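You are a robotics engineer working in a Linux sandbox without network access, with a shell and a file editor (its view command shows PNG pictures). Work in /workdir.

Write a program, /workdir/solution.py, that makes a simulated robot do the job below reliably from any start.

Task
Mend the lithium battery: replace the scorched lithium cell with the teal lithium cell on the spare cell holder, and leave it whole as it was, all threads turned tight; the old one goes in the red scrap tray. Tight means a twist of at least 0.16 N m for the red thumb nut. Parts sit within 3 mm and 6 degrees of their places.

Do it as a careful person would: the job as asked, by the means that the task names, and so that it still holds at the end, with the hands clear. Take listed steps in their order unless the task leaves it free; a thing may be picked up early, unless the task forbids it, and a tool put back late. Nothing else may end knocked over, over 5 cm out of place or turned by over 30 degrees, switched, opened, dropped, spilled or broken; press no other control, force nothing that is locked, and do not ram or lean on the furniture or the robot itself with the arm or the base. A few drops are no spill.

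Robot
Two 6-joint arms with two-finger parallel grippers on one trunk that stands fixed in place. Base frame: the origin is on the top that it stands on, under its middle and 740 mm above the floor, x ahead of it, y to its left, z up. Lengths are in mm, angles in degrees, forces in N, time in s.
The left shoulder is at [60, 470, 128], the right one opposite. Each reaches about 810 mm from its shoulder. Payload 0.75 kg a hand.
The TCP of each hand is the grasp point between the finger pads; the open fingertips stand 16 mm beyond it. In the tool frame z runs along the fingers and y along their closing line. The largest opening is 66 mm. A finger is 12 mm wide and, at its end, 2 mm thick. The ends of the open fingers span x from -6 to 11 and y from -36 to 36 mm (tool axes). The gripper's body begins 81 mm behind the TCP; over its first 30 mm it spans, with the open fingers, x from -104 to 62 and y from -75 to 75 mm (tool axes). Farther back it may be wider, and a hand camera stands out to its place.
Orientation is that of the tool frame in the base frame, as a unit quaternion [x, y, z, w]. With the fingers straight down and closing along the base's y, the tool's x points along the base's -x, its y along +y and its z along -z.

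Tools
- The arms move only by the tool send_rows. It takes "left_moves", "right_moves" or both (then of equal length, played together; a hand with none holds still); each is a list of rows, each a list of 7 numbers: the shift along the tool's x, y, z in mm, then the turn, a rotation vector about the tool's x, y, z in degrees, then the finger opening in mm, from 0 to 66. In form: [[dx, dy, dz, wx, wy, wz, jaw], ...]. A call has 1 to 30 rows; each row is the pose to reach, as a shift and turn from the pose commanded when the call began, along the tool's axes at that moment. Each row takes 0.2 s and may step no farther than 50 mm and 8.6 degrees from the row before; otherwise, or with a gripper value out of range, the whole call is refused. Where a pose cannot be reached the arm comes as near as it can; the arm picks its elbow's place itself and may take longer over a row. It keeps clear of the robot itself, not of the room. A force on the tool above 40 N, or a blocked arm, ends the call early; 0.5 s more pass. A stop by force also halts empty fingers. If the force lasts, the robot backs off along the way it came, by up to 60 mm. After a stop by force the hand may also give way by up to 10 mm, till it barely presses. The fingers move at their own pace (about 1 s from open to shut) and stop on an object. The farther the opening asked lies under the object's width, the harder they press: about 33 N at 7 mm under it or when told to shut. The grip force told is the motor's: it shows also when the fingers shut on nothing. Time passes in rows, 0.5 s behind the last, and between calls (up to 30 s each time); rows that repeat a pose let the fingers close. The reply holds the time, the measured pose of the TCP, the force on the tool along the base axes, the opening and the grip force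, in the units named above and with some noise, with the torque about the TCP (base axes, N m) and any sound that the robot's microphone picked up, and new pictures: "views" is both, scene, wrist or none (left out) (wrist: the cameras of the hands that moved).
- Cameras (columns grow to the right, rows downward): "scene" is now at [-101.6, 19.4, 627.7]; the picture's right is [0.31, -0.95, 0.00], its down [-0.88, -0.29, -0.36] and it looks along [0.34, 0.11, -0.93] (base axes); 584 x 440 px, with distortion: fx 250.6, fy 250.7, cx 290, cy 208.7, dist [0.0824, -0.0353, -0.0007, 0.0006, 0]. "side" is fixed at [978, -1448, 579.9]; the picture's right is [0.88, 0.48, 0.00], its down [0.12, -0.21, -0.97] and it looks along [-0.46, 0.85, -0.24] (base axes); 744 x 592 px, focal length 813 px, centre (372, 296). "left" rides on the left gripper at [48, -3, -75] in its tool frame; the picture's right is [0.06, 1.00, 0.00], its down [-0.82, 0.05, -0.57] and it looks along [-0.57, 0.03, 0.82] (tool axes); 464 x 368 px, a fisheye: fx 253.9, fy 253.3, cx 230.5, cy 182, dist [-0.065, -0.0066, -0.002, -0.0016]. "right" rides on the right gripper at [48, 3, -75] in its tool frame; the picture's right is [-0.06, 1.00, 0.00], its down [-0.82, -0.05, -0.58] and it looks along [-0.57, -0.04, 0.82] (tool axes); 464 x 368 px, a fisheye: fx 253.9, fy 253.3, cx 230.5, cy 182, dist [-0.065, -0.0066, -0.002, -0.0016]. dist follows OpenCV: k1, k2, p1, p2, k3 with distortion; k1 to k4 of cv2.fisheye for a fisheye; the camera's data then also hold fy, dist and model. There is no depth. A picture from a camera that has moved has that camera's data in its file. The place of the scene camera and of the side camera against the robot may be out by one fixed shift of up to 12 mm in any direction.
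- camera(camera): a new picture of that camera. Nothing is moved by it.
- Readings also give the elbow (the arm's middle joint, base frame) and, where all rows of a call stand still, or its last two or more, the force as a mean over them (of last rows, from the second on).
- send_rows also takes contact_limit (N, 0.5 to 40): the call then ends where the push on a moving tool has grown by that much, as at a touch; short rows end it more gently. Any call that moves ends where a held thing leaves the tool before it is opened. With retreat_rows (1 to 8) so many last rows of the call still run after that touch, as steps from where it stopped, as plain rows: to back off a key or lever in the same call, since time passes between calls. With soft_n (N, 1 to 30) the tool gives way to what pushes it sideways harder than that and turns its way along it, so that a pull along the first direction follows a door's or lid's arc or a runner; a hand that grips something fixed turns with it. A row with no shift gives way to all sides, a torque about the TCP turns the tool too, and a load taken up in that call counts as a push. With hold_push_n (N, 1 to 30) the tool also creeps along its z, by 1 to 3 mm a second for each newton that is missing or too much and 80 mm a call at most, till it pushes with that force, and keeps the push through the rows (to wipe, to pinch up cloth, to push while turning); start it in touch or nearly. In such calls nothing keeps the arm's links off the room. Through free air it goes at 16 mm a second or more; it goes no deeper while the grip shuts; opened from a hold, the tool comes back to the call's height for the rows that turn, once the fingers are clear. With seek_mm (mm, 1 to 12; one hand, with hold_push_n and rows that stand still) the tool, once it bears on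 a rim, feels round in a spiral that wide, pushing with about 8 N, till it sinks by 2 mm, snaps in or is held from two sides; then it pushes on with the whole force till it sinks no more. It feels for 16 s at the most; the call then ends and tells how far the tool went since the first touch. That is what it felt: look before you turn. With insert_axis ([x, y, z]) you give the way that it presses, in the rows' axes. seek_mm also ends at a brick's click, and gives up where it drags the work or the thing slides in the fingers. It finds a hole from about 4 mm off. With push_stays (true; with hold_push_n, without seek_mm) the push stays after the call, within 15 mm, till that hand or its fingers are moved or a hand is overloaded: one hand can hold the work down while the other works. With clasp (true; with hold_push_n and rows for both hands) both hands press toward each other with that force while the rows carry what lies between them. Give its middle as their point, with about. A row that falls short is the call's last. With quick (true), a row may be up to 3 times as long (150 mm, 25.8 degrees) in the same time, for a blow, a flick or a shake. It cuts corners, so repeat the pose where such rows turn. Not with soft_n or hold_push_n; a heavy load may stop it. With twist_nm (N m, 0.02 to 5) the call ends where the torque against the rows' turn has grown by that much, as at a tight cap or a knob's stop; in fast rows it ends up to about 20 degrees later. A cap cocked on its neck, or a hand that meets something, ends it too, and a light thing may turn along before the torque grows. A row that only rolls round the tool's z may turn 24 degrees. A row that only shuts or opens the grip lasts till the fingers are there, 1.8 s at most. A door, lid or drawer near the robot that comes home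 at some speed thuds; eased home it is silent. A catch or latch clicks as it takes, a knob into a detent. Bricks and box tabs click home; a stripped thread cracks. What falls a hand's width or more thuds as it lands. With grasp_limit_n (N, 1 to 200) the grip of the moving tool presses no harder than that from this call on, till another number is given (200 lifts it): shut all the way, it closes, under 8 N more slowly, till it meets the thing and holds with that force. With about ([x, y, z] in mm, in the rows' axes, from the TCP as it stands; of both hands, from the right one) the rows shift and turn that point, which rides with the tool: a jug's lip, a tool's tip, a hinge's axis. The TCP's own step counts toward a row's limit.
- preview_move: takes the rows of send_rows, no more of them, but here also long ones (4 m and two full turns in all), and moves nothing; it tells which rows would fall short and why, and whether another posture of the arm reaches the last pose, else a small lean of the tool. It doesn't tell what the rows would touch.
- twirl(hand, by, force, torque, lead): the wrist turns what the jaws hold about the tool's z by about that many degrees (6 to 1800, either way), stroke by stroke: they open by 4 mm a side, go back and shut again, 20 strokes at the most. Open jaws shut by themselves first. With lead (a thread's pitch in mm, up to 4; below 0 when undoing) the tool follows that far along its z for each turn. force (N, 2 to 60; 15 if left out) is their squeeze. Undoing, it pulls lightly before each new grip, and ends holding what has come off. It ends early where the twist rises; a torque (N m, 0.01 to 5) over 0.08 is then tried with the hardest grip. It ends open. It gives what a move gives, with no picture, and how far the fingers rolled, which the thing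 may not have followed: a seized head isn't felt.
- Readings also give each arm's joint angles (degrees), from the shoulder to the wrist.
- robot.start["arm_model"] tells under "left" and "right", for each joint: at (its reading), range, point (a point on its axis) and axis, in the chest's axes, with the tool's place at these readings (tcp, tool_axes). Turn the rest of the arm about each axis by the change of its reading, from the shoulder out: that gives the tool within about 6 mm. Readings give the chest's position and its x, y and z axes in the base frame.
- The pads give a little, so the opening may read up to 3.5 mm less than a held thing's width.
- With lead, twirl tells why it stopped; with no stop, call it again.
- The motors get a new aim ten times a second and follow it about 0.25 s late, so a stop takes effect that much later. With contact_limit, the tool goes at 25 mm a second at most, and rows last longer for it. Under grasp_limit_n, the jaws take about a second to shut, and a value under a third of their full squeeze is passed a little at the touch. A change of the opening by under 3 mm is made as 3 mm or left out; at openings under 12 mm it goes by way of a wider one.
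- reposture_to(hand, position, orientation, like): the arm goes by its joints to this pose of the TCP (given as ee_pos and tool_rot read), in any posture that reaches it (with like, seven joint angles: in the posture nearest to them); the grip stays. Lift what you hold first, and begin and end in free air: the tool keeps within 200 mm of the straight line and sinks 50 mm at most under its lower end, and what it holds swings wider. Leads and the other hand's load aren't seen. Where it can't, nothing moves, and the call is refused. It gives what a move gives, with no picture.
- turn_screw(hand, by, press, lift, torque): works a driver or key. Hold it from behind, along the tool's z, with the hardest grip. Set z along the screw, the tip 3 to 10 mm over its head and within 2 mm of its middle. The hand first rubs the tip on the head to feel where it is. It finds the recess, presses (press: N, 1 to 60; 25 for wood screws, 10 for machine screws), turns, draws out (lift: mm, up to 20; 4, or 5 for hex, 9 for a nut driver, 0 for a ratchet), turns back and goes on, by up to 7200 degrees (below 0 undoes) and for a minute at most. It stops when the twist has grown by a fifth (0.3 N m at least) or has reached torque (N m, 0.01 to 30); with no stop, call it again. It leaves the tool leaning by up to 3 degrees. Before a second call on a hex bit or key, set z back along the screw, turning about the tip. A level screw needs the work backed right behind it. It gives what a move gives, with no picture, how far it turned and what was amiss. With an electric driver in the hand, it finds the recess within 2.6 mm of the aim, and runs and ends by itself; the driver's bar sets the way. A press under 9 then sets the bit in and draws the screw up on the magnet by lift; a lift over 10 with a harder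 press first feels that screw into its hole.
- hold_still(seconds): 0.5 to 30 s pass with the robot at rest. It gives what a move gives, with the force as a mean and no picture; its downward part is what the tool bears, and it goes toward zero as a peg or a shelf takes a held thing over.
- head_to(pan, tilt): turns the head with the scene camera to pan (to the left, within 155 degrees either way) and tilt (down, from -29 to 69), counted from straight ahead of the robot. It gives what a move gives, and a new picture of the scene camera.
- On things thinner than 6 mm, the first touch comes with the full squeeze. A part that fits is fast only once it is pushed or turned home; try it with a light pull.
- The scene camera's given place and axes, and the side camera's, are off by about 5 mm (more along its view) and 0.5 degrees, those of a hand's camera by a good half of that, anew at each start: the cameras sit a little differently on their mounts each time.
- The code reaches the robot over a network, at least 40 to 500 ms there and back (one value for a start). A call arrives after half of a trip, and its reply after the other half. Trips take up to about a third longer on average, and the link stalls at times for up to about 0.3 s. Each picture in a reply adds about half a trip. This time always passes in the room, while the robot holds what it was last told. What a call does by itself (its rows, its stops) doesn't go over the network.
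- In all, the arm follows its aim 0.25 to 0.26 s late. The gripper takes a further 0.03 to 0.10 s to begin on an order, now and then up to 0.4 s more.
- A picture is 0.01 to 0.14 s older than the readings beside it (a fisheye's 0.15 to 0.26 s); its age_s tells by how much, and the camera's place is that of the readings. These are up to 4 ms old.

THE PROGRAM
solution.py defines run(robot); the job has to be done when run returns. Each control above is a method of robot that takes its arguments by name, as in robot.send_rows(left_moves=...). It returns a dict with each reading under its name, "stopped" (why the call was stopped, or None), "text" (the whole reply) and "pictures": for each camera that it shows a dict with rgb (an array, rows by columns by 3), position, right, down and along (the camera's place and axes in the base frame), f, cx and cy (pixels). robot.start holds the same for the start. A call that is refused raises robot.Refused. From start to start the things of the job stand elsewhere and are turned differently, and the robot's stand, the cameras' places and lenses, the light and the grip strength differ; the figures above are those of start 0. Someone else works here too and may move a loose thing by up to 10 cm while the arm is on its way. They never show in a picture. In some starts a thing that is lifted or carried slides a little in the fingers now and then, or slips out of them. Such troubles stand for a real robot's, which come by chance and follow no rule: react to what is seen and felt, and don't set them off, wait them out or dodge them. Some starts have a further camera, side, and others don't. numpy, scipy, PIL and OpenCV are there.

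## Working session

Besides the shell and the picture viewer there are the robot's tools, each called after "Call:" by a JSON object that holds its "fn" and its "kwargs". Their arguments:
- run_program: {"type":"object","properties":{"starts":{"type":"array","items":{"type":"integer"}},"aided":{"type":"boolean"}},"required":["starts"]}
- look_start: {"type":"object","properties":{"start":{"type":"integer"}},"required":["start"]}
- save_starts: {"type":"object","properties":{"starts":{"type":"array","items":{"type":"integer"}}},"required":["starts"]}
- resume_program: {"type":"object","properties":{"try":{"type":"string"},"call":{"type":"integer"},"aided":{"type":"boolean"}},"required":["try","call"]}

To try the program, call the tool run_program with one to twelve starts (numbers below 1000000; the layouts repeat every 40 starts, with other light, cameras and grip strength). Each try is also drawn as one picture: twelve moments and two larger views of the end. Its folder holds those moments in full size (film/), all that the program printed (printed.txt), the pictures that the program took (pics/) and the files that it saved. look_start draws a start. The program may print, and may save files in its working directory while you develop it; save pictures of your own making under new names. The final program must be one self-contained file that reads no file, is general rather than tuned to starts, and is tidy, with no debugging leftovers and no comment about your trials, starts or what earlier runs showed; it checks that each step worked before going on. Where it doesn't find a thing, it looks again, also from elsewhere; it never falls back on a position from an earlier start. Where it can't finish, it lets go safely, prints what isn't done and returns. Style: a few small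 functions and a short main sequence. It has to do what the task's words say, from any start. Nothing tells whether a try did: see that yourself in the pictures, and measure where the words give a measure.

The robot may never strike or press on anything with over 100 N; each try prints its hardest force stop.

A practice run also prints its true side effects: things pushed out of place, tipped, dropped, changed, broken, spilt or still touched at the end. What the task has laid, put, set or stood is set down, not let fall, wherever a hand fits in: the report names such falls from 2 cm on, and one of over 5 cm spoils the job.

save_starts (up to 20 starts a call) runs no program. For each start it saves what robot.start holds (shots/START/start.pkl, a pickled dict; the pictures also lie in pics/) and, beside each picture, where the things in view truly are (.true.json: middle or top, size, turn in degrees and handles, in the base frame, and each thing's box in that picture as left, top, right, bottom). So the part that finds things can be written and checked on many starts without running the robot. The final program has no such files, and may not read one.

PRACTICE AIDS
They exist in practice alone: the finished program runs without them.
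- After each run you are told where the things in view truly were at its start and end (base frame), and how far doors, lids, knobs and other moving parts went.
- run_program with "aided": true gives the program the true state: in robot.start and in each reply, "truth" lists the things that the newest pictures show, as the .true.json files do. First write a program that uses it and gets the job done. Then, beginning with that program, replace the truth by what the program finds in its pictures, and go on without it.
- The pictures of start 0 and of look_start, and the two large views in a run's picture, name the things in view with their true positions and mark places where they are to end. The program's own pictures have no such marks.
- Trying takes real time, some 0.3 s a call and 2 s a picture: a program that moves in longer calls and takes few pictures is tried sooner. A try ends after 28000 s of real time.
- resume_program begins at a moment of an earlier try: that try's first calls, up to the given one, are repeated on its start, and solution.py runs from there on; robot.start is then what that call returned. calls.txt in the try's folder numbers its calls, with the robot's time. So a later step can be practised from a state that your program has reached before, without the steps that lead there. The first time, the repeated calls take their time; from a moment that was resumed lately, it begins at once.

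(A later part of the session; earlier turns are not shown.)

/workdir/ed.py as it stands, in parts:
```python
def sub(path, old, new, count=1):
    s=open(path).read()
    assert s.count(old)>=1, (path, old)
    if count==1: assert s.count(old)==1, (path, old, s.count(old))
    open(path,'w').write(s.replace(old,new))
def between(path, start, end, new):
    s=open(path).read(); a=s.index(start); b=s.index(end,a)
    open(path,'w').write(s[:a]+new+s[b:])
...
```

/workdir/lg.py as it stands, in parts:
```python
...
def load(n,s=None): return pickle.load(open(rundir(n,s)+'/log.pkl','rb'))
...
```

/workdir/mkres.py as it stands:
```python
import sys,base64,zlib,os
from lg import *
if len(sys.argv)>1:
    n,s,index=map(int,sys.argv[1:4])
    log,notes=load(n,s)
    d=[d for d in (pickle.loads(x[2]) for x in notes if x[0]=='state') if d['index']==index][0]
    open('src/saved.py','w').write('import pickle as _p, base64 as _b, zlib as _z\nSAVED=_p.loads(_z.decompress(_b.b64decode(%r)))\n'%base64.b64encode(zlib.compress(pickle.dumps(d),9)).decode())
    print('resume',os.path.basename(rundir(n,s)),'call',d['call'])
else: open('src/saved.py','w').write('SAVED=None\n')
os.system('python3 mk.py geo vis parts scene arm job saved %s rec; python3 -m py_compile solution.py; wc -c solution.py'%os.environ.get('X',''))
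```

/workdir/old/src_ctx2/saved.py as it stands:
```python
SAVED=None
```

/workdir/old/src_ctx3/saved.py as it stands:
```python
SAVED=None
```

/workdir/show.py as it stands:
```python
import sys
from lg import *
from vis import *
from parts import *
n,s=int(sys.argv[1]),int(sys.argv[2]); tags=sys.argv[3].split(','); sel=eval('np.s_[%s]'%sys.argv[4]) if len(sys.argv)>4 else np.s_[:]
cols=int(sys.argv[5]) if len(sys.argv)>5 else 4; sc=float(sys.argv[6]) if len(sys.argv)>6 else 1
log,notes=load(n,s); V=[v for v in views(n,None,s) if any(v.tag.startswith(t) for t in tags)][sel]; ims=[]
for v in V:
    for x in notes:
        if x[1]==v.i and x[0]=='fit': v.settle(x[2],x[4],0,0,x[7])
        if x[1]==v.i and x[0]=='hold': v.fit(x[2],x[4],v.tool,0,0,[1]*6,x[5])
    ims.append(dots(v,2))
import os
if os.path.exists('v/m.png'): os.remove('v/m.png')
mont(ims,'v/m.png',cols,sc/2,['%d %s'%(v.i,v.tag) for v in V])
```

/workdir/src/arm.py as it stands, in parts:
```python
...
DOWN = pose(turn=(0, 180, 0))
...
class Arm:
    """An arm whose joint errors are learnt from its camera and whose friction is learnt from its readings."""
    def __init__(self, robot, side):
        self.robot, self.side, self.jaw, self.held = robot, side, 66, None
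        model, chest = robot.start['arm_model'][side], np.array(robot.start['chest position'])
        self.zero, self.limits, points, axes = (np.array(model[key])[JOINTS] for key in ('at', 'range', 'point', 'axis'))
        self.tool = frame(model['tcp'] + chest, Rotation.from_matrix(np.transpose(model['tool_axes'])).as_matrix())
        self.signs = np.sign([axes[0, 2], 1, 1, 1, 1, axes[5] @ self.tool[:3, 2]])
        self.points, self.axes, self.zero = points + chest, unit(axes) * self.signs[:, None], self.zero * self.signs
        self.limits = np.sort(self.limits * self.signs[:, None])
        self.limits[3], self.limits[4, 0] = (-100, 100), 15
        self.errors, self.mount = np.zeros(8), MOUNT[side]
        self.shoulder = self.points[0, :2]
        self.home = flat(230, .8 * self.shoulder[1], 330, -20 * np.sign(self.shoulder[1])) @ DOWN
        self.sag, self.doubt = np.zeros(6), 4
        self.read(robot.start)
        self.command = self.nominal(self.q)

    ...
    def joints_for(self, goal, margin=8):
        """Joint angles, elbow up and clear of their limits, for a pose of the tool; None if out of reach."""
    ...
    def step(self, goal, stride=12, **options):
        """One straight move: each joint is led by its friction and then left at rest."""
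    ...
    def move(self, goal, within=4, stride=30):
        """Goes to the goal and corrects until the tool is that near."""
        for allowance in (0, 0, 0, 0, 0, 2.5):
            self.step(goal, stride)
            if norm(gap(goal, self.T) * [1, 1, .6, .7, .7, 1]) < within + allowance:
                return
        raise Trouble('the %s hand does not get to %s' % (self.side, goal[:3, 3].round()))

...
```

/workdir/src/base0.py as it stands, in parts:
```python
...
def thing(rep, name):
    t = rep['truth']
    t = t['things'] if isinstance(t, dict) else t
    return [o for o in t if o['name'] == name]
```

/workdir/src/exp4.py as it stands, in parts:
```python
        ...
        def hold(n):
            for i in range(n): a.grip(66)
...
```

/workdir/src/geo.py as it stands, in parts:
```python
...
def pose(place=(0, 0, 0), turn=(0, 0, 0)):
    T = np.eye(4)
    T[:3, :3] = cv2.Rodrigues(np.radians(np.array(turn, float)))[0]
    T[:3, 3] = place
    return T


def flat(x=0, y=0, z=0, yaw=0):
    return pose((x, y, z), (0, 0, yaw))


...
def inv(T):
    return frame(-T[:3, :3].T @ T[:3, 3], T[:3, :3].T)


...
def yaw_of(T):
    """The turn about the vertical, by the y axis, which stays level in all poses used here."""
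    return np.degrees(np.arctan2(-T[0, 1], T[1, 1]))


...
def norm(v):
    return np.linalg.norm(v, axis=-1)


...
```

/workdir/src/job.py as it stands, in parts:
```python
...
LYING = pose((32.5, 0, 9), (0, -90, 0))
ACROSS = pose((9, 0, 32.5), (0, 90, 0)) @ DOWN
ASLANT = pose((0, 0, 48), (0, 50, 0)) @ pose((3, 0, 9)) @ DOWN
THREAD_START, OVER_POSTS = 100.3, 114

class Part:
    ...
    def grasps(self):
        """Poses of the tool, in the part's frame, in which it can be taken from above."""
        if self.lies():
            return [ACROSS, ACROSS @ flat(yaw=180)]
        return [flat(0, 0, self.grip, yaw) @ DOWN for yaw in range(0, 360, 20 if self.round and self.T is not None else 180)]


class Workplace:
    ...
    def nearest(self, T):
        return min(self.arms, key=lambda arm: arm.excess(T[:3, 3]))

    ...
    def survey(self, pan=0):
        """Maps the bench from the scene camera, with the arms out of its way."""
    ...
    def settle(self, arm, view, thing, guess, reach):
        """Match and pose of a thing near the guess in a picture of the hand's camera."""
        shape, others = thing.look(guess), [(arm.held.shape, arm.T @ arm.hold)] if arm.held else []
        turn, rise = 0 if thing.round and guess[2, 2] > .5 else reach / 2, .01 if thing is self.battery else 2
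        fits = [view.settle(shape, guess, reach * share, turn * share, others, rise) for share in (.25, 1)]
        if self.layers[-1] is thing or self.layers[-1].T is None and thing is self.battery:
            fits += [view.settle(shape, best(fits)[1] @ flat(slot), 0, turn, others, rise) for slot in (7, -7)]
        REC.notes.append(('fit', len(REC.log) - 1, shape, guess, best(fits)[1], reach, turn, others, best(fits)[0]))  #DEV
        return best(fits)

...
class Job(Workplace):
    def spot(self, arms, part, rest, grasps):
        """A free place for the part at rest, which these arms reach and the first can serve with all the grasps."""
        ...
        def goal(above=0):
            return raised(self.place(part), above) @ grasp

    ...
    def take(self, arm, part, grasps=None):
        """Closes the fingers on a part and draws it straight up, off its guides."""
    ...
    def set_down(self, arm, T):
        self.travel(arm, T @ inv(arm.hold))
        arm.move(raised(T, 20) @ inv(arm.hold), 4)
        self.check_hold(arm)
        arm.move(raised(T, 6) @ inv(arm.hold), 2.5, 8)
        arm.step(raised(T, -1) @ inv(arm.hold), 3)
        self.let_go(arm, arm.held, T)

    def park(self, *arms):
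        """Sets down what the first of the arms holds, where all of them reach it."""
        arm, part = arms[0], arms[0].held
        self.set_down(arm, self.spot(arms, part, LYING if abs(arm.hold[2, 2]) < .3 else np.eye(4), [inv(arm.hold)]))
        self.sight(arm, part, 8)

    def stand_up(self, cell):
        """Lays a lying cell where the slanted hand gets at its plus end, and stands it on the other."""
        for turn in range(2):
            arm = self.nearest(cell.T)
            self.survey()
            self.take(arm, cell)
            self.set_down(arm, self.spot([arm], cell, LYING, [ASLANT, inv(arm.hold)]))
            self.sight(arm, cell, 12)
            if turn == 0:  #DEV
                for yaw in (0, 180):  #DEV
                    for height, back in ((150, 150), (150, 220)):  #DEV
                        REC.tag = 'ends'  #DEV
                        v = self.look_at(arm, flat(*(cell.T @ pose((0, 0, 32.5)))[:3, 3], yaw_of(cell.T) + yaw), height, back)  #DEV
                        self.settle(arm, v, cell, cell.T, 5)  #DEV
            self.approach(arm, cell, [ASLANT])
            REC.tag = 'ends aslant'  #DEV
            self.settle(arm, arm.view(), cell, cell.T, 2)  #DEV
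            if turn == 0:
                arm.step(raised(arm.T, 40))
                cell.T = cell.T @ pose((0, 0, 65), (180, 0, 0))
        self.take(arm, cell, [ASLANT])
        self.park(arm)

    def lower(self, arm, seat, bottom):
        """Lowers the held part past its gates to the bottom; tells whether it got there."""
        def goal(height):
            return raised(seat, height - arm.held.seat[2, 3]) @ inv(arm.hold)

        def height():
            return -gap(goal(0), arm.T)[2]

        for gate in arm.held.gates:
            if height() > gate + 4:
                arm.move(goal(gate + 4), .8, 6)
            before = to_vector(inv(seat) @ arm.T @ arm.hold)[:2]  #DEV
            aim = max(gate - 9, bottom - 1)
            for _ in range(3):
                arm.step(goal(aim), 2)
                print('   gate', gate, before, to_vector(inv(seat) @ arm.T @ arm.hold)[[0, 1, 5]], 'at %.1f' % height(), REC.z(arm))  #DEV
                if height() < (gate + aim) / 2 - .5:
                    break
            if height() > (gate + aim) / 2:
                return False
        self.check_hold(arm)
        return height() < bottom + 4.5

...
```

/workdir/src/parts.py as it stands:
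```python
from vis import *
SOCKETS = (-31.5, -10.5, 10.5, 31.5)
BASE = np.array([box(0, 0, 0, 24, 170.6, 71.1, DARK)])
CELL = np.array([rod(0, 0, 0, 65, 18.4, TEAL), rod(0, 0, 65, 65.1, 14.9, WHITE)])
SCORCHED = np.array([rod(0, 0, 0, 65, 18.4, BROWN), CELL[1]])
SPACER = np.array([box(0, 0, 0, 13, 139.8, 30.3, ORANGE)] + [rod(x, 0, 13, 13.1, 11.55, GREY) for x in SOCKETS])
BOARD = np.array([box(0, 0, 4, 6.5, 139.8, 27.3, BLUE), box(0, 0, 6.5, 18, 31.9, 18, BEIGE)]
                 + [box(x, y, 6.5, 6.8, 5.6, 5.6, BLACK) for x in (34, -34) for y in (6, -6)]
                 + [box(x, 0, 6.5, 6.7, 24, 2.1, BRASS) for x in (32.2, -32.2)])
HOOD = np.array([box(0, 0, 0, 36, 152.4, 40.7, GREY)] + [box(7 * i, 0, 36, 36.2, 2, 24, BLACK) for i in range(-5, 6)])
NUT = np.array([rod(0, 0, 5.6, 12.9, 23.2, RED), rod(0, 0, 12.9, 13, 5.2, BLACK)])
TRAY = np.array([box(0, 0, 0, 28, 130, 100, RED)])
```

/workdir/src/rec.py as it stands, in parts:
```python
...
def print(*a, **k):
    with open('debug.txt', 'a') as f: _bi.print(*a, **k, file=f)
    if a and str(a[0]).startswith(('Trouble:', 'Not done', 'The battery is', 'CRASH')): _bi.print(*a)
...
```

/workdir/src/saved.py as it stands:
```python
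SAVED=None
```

View /workdir/v/m.png

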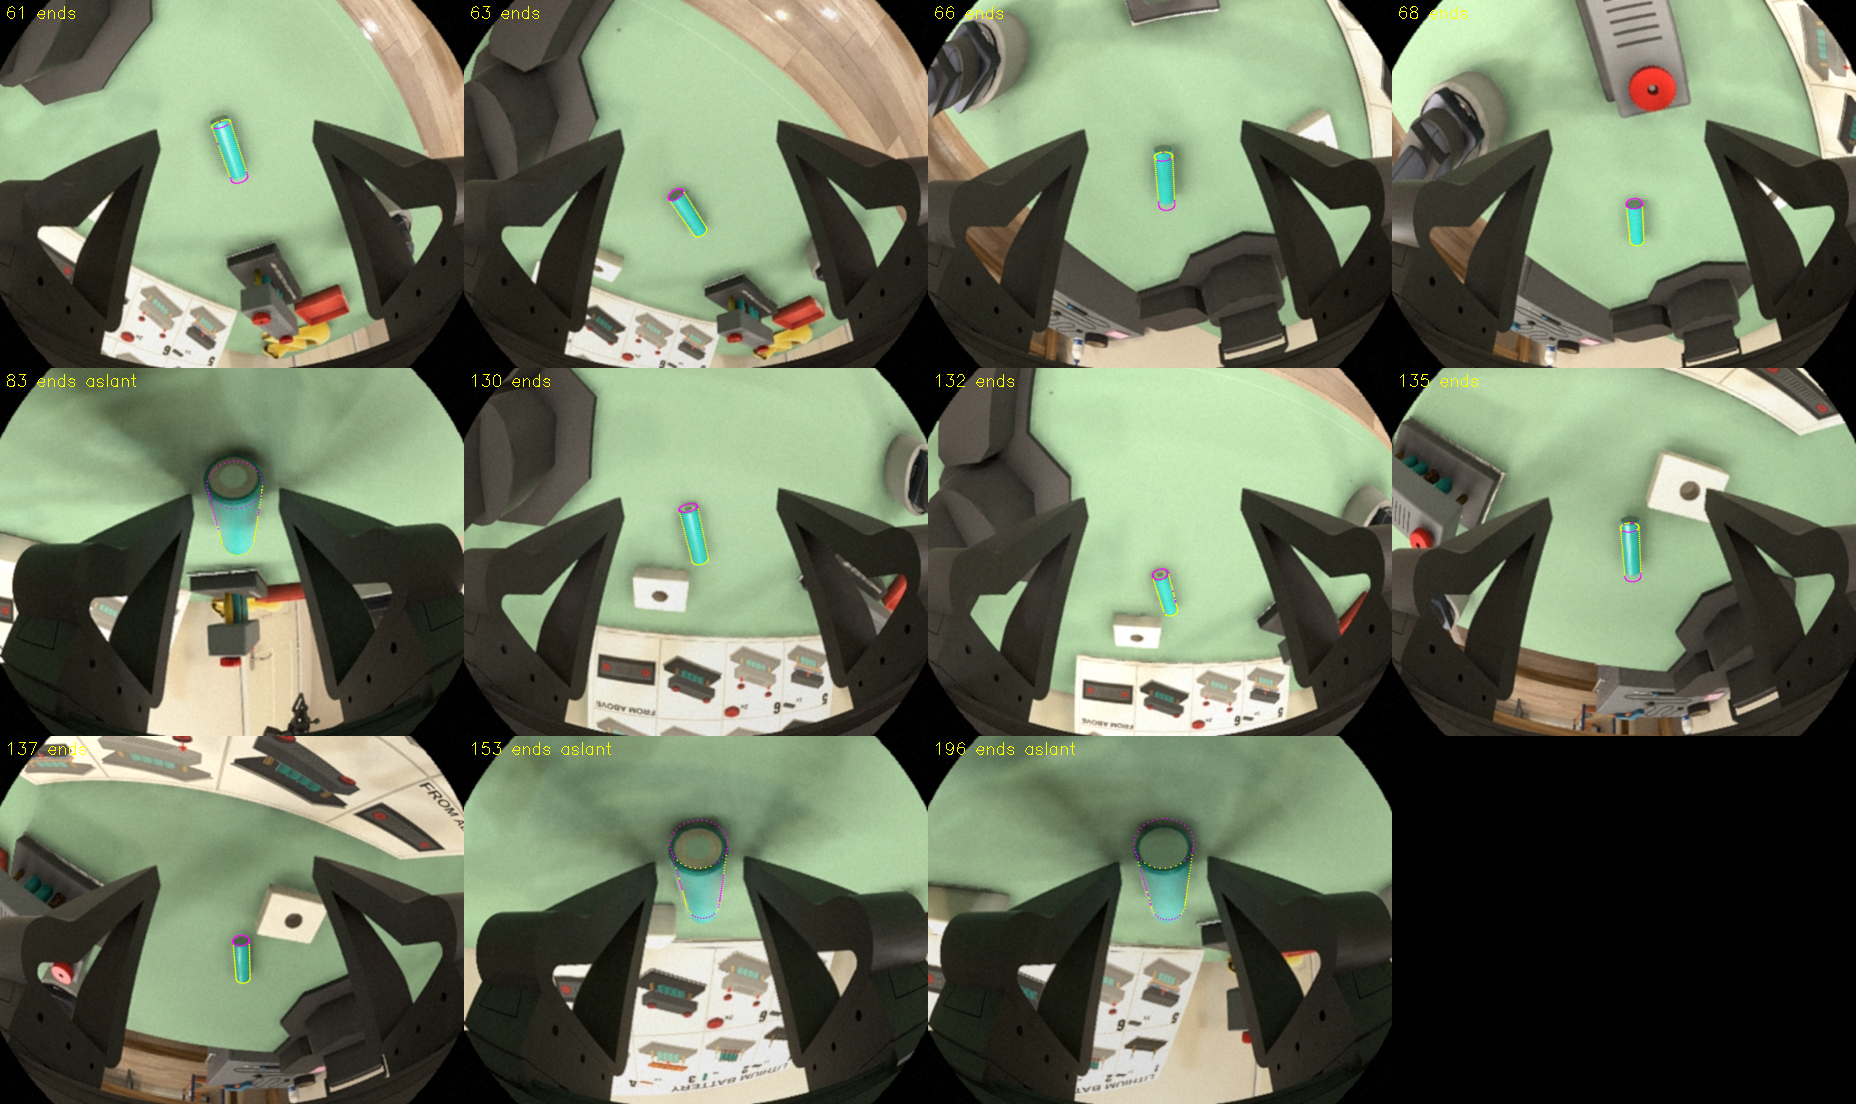

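```bash
cd /workdir && python3 - <<'E'
import json,glob
out=[]
for s in sorted(glob.glob('shots/*'),key=lambda p:int(p.split('/')[1])):
    L={}
    for f in glob.glob(s+'/pics/*.true.json'):
        d=json.load(open(f)); d=d if isinstance(d,list) else d.get('things',d)
        for t in d:
            if 'teal' in t['name'] or 'holder' in t['name']: L[t['name']]=t
    out.append((s.split('/')[1],[(k[:12],v.get('tilt'),v.get('foot_top_z')) for k,v in L.items()]))
for o in out[:3]: print(o)
from collections import Counter
print(Counter(str(sorted(o[1])) for o in out))
E
python3 show.py 25 50 "hold spare,sight spare cell 5" 0:12 4 1
```

```text
('0', [('teal lithium', 0, [8.0, 73.0])])
('1', [('teal lithium', 0, [8.0, 73.0]), ('spare cell h', 0, [0.0, 22.0])])
('2', [('teal lithium', 0, [8.0, 73.0]), ('spare cell h', 0, [0.0, 22.0])])
Counter({"[('spare cell h', 0, [0.0, 22.0]), ('teal lithium', 0, [8.0, 73.0])]": 34, "[('teal lithium', 0, [8.0, 73.0])]": 6})
```

View /workdir/v/m.png

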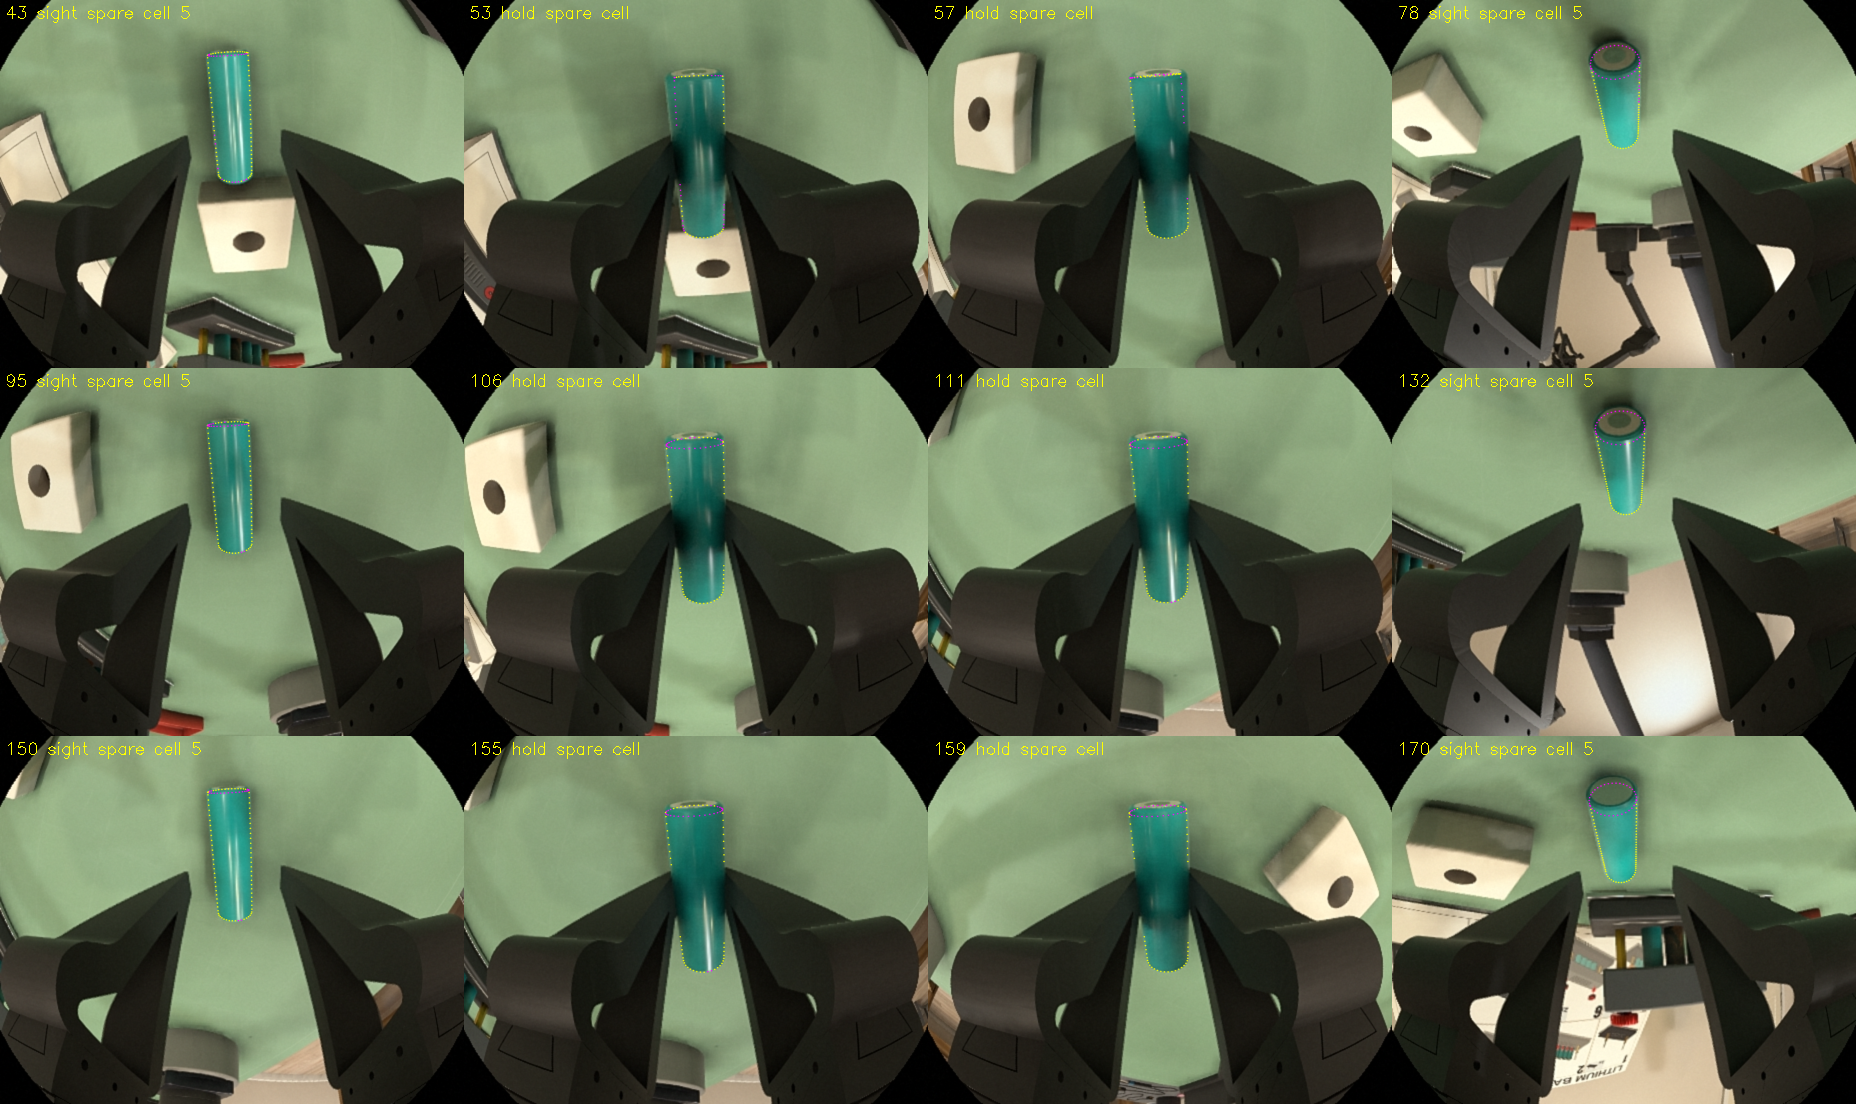

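```bash
cd /workdir && python3 - <<'E'
import json,glob
from collections import Counter
C=Counter()
for s in sorted(glob.glob('shots/*'),key=lambda p:int(p.split('/')[1])):
    S=set()
    for f in glob.glob(s+'/pics/*.true.json'):
        d=json.load(open(f)); d=d if isinstance(d,list) else d.get('things',d)
        for t in d:
            if 'teal' in t['name']: S.add((t.get('tilt'),tuple(t.get('foot_top_z'))))
    C[str(sorted(S))]+=1
    if any(x[0] for x in S): print(s,S)
print(C)
E
grep -h "confirm spare" runs/024_start*/debug.txt | cut -c1-220; grep -h "sight spare" runs/024_start*/debug.txt | cut -c1-120 | head -20
```

```text
shots/10 {(0, (8.0, 73.0)), (90, (0.0, 18.0))}
shots/17 {(0, (8.0, 73.0)), (90, (-3.0, 21.0))}
shots/20 {(0, (8.0, 73.0)), (90, (-3.0, 21.0))}
Counter({'[(0, (0.0, 65.0)), (0, (8.0, 73.0))]': 25, '[(0, (4.0, 69.0)), (0, (8.0, 73.0))]': 12, '[(0, (8.0, 73.0)), (90, (-3.0, 21.0))]': 2, '[(0, (8.0, 73.0)), (90, (0.0, 18.0))]': 1})
   confirm spare cell [(0.35, 0.47, array([-46.5, 236.2,  -0. ])), (0.3, 0.46, array([-46.4, 236.2,  -0.1]))] [-43.0, 235.0] 0.0 y146.0 t0
   confirm spare cell [(0.41, 0.65, array([ 229.5, -275.8,   -0. ])), (0.3, 0.65, array([ 229.6, -275.8,   -0. ]))] [233.0, -273.0] 0.0 y140.0 t0
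   confirm spare cell [(0.3, 0.82, array([ 229. , -262.8,    0. ]))] [230.0, -263.0] 4.0 y-94.0 t0
   confirm spare cell [(0.37, 0.54, array([ 253.1, -266.1,    0.1])), (0.3, 0.53, array([ 253.2, -266.1,    0.1]))] [243.0, -268.0] 0.0 y-115.0 t0
   confirm spare cell [(0.86, 0.32, array([ 225.7, -335.6,   -0. ])), (0.78, 0.44, array([ 222.1, -281.8,    9. ])), (0.3, 0.32, array([ 225.2, -335.6,   -0. ]))] [222.0, -314.0] 0.0 y178.0 t90
   confirm spare cell [(0.86, 0.25, array([ 226. , -336.4,    0. ])), (0.78, 0.43, array([ 221.8, -282.1,    9. ])), (0.3, 0.3, array([ 225.8, -296.7,   -0. ]))] [222.0, -314.0] 0.0 y178.0 t90
   confirm spare cell [(0.85, 0.31, array([ 224.6, -335.3,   -0. ])), (0.78, 0.39, array([ 221.4, -282.5,    8.9])), (0.3, 0.23, array([ 225.6, -296.1,   -0. ]))] [222.0, -314.0] 0.0 y178.0 t90
   confirm spare cell [(0.85, 0.31, array([ 226. , -335.6,   -0. ])), (0.78, 0.6, array([ 230.5, -282.8,    8.9])), (0.3, 0.31, array([ 226.3, -325.4,    0. ]))] [222.0, -314.0] 0.0 y178.0 t90
   confirm spare cell [(0.85, 0.35, array([ 225.4, -338.2,    0. ])), (0.77, 0.47, array([ 221.8, -282.2,    8.9])), (0.3, 0.28, array([ 225.2, -296.5,   -0. ]))] [222.0, -314.0] 0.0 y178.0 t90
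   confirm spare cell [(0.3, 0.74, array([ 208.8, -317.5,   -0. ]))] [205.0, -316.0] 4.0 y-94.0 t0
   confirm spare cell [(0.88, 0.34, array([ 154.6, -281.6,   -0. ])), (0.83, 0.5, array([ 213.3, -266.4,    8.9])), (0.3, 0.34, array([ 154.6, -281.7,   -0.1]))] [165.0, -270.0] -3.0 y-71.0 t90
   confirm spare cell [(0.84, 0.37, array([ 153.4, -279.8,    0. ])), (0.83, 0.46, array([ 211.2, -267.7,    9. ])), (0.3, 0.4, array([ 153.6, -280.1,   -0. ]))] [165.0, -270.0] -3.0 y-71.0 t90
   confirm spare cell [(0.85, 0.38, array([ 153.8, -281.1,   -0. ])), (0.82, 0.46, array([ 212.9, -266.7,    9. ])), (0.3, 0.4, array([ 154.1, -281.7,   -0. ]))] [165.0, -270.0] -3.0 y-71.0 t90
   confirm spare cell [(0.84, 0.4, array([ 153.2, -278.9,    0. ])), (0.83, 0.48, array([ 212.9, -266.7,    9. ])), (0.3, 0.4, array([ 153.1, -278.8,   -0. ]))] [165.0, -270.0] -3.0 y-71.0 t90
   confirm spare cell [(0.84, 0.36, array([ 153.1, -279.1,   -0. ])), (0.83, 0.49, array([ 212. , -267.1,    8.9])), (0.3, 0.35, array([ 153.3, -279.4,   -0. ]))] [165.0, -270.0] -3.0 y-71.0 t90
   confirm spare cell [(0.8, 0.33, array([ 228.6, -367.4,   -0. ])), (0.82, 0.61, array([ 213.2, -307.4,    8.9])), (0.3, 0.36, array([ 214.5, -330.2,    0. ]))] [224.0, -352.0] -3.0 y21.0 t90
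   confirm spare cell [(0.81, 0.32, array([ 227.9, -367.2,   -0. ])), (0.83, 0.75, array([ 217.6, -318.2,    8.8])), (0.3, 0.32, array([ 228. , -367.3,   -0. ]))] [224.0, -352.0] -3.0 y21.0 t90
   confirm spare cell [(0.82, 0.34, array([ 227.8, -367.6,   -0. ])), (0.83, 0.55, array([ 213.8, -307.3,    9. ])), (0.3, 0.31, array([ 227.7, -367.4,   -0. ]))] [224.0, -352.0] -3.0 y21.0 t90
   confirm spare cell [(0.83, 0.31, array([ 228.3, -367.2,    0. ])), (0.84, 0.57, array([ 213.1, -307.6,    8.9])), (0.3, 0.3, array([ 228.2, -366.7,    0. ]))] [224.0, -352.0] -3.0 y21.0 t90
   confirm spare cell [(0.82, 0.28, array([ 228.7, -367.8,   -0. ])), (0.83, 0.59, array([ 212.5, -307.5,    9. ])), (0.3, 0.3, array([ 228. , -367.2,   -0. ]))] [224.0, -352.0] -3.0 y21.0 t90
   confirm spare cell [(0.3, 0.33, array([-34.5, 300.9,   0. ]))] [-40.0, 300.0] 0.0 y-14.0 t0
   confirm spare cell [(0.47, 0.64, array([-43.6, 239.5,   0.1])), (0.3, 0.64, array([-43.6, 239.5,   0.1]))] [-43.0, 237.0] 0.0 y-120.0 t0
   confirm spare cell [(0.3, 0.78, array([ 288.5, -241.6,    0. ]))] [287.0, -243.0] 4.0 y-109.0 t0
   confirm spare cell [(0.3, 0.69, array([  3.6, 257.3,   0. ]))] [-3.0, 256.0] 4.0 y91.0 t0
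   sight spare cell 25 spare cell [ 1.4  0.1 -0.1 -0. ] 0.68
   sight spare cell 5 spare cell [ 0.9 -0.7 -1.5 -0. ] 0.61
   sight spare cell 6 battery [ 1.3 -0.2 -0.8  0.1] 0.85
   sight spare cell 25 spare cell [ 0.5  0.4 -0.2 -0. ] 0.70
   sight spare cell 5 spare cell [-0.5 -0.8 -1.6 -0. ] 0.59
   sight spare cell 6 battery [ 0.2 -0.  -0.7  0. ] 0.86
   sight spare cell 25 spare cell [-1.   1.4  0.  -0. ] 0.68
   sight spare cell 5 spare cell [-0.4  0.9 -0.1 -0. ] 0.65
   sight spare cell 6 battery [-0.5  0.7 -0.9  0.1] 0.81
   sight spare cell 25 spare cell [ 0.1 -0.3 -0.1  0. ] 0.74
   sight spare cell 5 spare cell [ 0.4 -0.3 -0.8 -0. ] 0.71
   sight spare cell 6 battery [ 0.2  0.1 -0.4 -0. ] 0.88
   sight spare cell 25 spare cell [ 22.4   5.6   0.1 -12. ] 0.31
   sight spare cell 5 spare cell [ 0.7 -0.3  0.   0.4] 0.18
   sight spare cell 25 spare cell [-3.4 15.   0.1  0.1] 0.29
   sight spare cell 25 spare cell [-11.1  17.2  -0.   18.6] 0.28
   sight spare cell 25 spare cell [12.2 -2.7  0.  -0.7] 0.30
   sight spare cell 25 spare cell [-3.4 15.5  0.2 -0.1] 0.28
   sight spare cell 25 spare cell [0.1 0.5 0.1 0. ] 0.65
   sight spare cell 5 spare cell [ 0.6  0.4 -0.  -0. ] 0.67
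```

```bash
cd /workdir && cat > t40.py <<'E'
from lg import *
import job as J
from job import *
class R: pass
r=R(); r.start=pickle.load(open('shots/0/start.pkl','rb'))
a=Arm(r,'right'); print(a.limits)
for name,G in (('far low', pose((10.5,0,56),(0,60,0))@DOWN@flat(yaw=180)),):
  for rest,rn in ((LYING,'lying'),(np.eye(4),'stand')):
    print(name,rn)
    for rr in (240,300,360,420,480):
        row=[]
        for yaw in range(0,181,30):
            T=flat(60+rr,-470,0,yaw-yaw_of(rest@G))@rest@G
            q=a.joints_for(T,12)
            row.append('%-26s'%('-' if q is None else q[1:].round().astype(int).tolist()))
        print(rr,*row)
E
python3 t40.py
```

```text
[[-175.  175.]
 [-104.   70.]
 [   2.  178.]
 [-100.  100.]
 [  15.  126.]
 [-175.  175.]]
far low lying
240 [17, 116, 0, 77, 0]        [15, 119, -10, 75, -15]    [11, 126, -21, 68, -29]    [4, 137, -31, 59, -42]     [-6, 149, -44, 47, -56]    [-18, 161, -55, 30, -79]   -                         
300 [26, 101, 0, 83, 0]        [24, 104, -11, 80, -17]    [19, 113, -21, 72, -33]    [12, 125, -32, 60, -47]    [2, 138, -45, 45, -62]     -                          -                         
360 [35, 84, 0, 91, 0]         [33, 88, -11, 87, -19]     [27, 98, -22, 77, -37]     [19, 112, -32, 63, -53]    [10, 127, -43, 46, -69]    -                          -                         
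420 [47, 62, 0, 101, 0]        [44, 67, -12, 96, -22]     [37, 81, -22, 84, -41]     [28, 97, -31, 67, -58]     [18, 114, -41, 48, -76]    [11, 126, -46, 27, -100]   -                         
480 -                          -                          [49, 58, -22, 94, -46]     [37, 80, -30, 73, -64]     [27, 99, -38, 52, -82]     [19, 113, -39, 30, -109]   -                         
far low stand
240 -                          -                          [4, 149, 61, 71, -153]     [15, 131, 44, 83, -153]    [23, 116, 29, 95, -158]    -                          -                         
300 -                          -                          [10, 140, 68, 68, -147]    [21, 120, 48, 84, -147]    [30, 102, 33, 100, -153]   -                          -                         
360 -                          -                          [16, 129, 71, 66, -141]    [27, 107, 51, 86, -141]    [38, 86, 36, 105, -146]    -                          -                         
420 -                          -                          [22, 117, 72, 65, -134]    [35, 93, 53, 88, -134]     [48, 66, 39, 111, -139]    -                          -                         
480 -                          -                          [30, 103, 71, 65, -127]    [44, 75, 54, 92, -125]     -                          -                          -                         
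```

```bash
cd /workdir && cat ed.py; grep -h STOP runs/024_start*/debug.txt | cut -c1-110 | sed 's/[0-9]\+/N/g' | sort | uniq -c | sort -rn | head
python3 - <<'E'
from ed import *
sub(J,"""ACROSS = pose((9, 0, 32.5), (0, 90, 0)) @ DOWN
ASLANT = pose((0, 0, 48), (0, 50, 0)) @ pose((3, 0, 9)) @ DOWN
""","""REVERSED = pose((0, 0, 65), (180, 0, 0))
ACROSS = pose((10, 0, 52), (0, 90, 0)) @ DOWN
ASLANT = pose((10.5, 0, 56), (0, 60, 0)) @ DOWN @ flat(yaw=180)
""")
sub(J,"return [ACROSS, ACROSS @ flat(yaw=180)]","return [ACROSS, REVERSED @ ACROSS]")
sub(J,"""        turn, rise = 0 if thing.round and guess[2, 2] > .5 else reach / 2, .01 if thing is self.battery else 2
""","""        lies = guess[2, 2] < .5
        turn, rise = reach / 2 if lies or not thing.round else 0, .01 if lies or thing is self.battery else 2
""")
between(J,"    def stand_up(self, cell):","    def lower(self",'''    def stand_up(self, cell):
        """Lays a lying cell where the slanted hand gets at its plus end, and stands it on the other."""
        arm = self.nearest(cell.T)
        self.survey()
        self.take(arm, cell)
        if (arm.hold[0, 2] > 0) != self.holds_plus_end(arm):
            arm.hold = arm.hold @ REVERSED
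        self.set_down(arm, self.spot([arm], cell, LYING, [ASLANT, inv(arm.hold)]))
        self.take(arm, cell, [ASLANT])
        self.park(arm)

    def holds_plus_end(self, arm):
        return True

''')
sub(A,"self.limits[3], self.limits[4, 0] = (-100, 100), 15","self.limits[3], self.limits[4, 0] = (-55, 55), 15")
sub(A,"""            self.step(goal, stride)
            if norm(gap""","""            if not self.step(goal, stride):
                break
            if norm(gap""")
sub(J,"""                arm.step(goal(aim), 2)
""","""                free = arm.step(goal(aim), 2)
""")
sub(J,"if height() < (gate + aim) / 2 - .5:","if not free or height() < (gate + aim) / 2 - .5:")
E
cat > src/exp10.py <<'E'

def both_ends(job):
    cell = job.spare; arm = job.nearest(cell.T)
    job.survey(); job.take(arm, cell)
    other = ACROSS if arm.hold[0, 2] < 0 else REVERSED @ ACROSS
    job.set_down(arm, job.spot([arm], cell, LYING, [other, inv(arm.hold)]))
    job.take(arm, cell, [other])
    job.park(arm)

def steps(job):
    return [('find the things', job.prepare), ('ends', both_ends, job), ('stand', job.stand_up, job.spare)]
E
X=exp10 python3 mkres.py
```

```text
def sub(path, old, new, count=1):
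    s=open(path).read()
    assert s.count(old)>=1, (path, old)
    if count==1: assert s.count(old)==1, (path, old, s.count(old))
    open(path,'w').write(s.replace(old,new))
def between(path, start, end, new):
    s=open(path).read(); a=s.index(start); b=s.index(end,a)
    open(path,'w').write(s[:a]+new+s[b:])
G,V,P,S,A,J=['/workdir/src/%s.py'%n for n in 'geo vis parts scene arm job'.split()]
      2    off [-N.N -N.N -N.N]   STOP stopped in row N (right hand): the torque grew by the amount asked; the comman
      2    off [ N.N  N.N -N.N]   STOP stopped in row N (left hand): the torque grew by the amount asked; the commande
      1    off [-N.N -N.N -N.N]   STOP stopped in row N (right hand): the torque grew by the amount asked; the command
      1    off [-N.N -N.N -N.N]   STOP stopped in row N (left hand): the torque grew by the amount asked; the commande
      1    off [-N.N  N.  -N.N]   STOP stopped in row N (left hand): the torque grew by the amount asked; the commande
      1    off [ N.N -N.N -N.N]   STOP stopped in row N (left hand): the torque grew by the amount asked; the commande
      1    off [ N.N  N.N -N.N]   STOP stopped in row N (right hand): the torque grew by the amount asked; the command
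66426 solution.py
```

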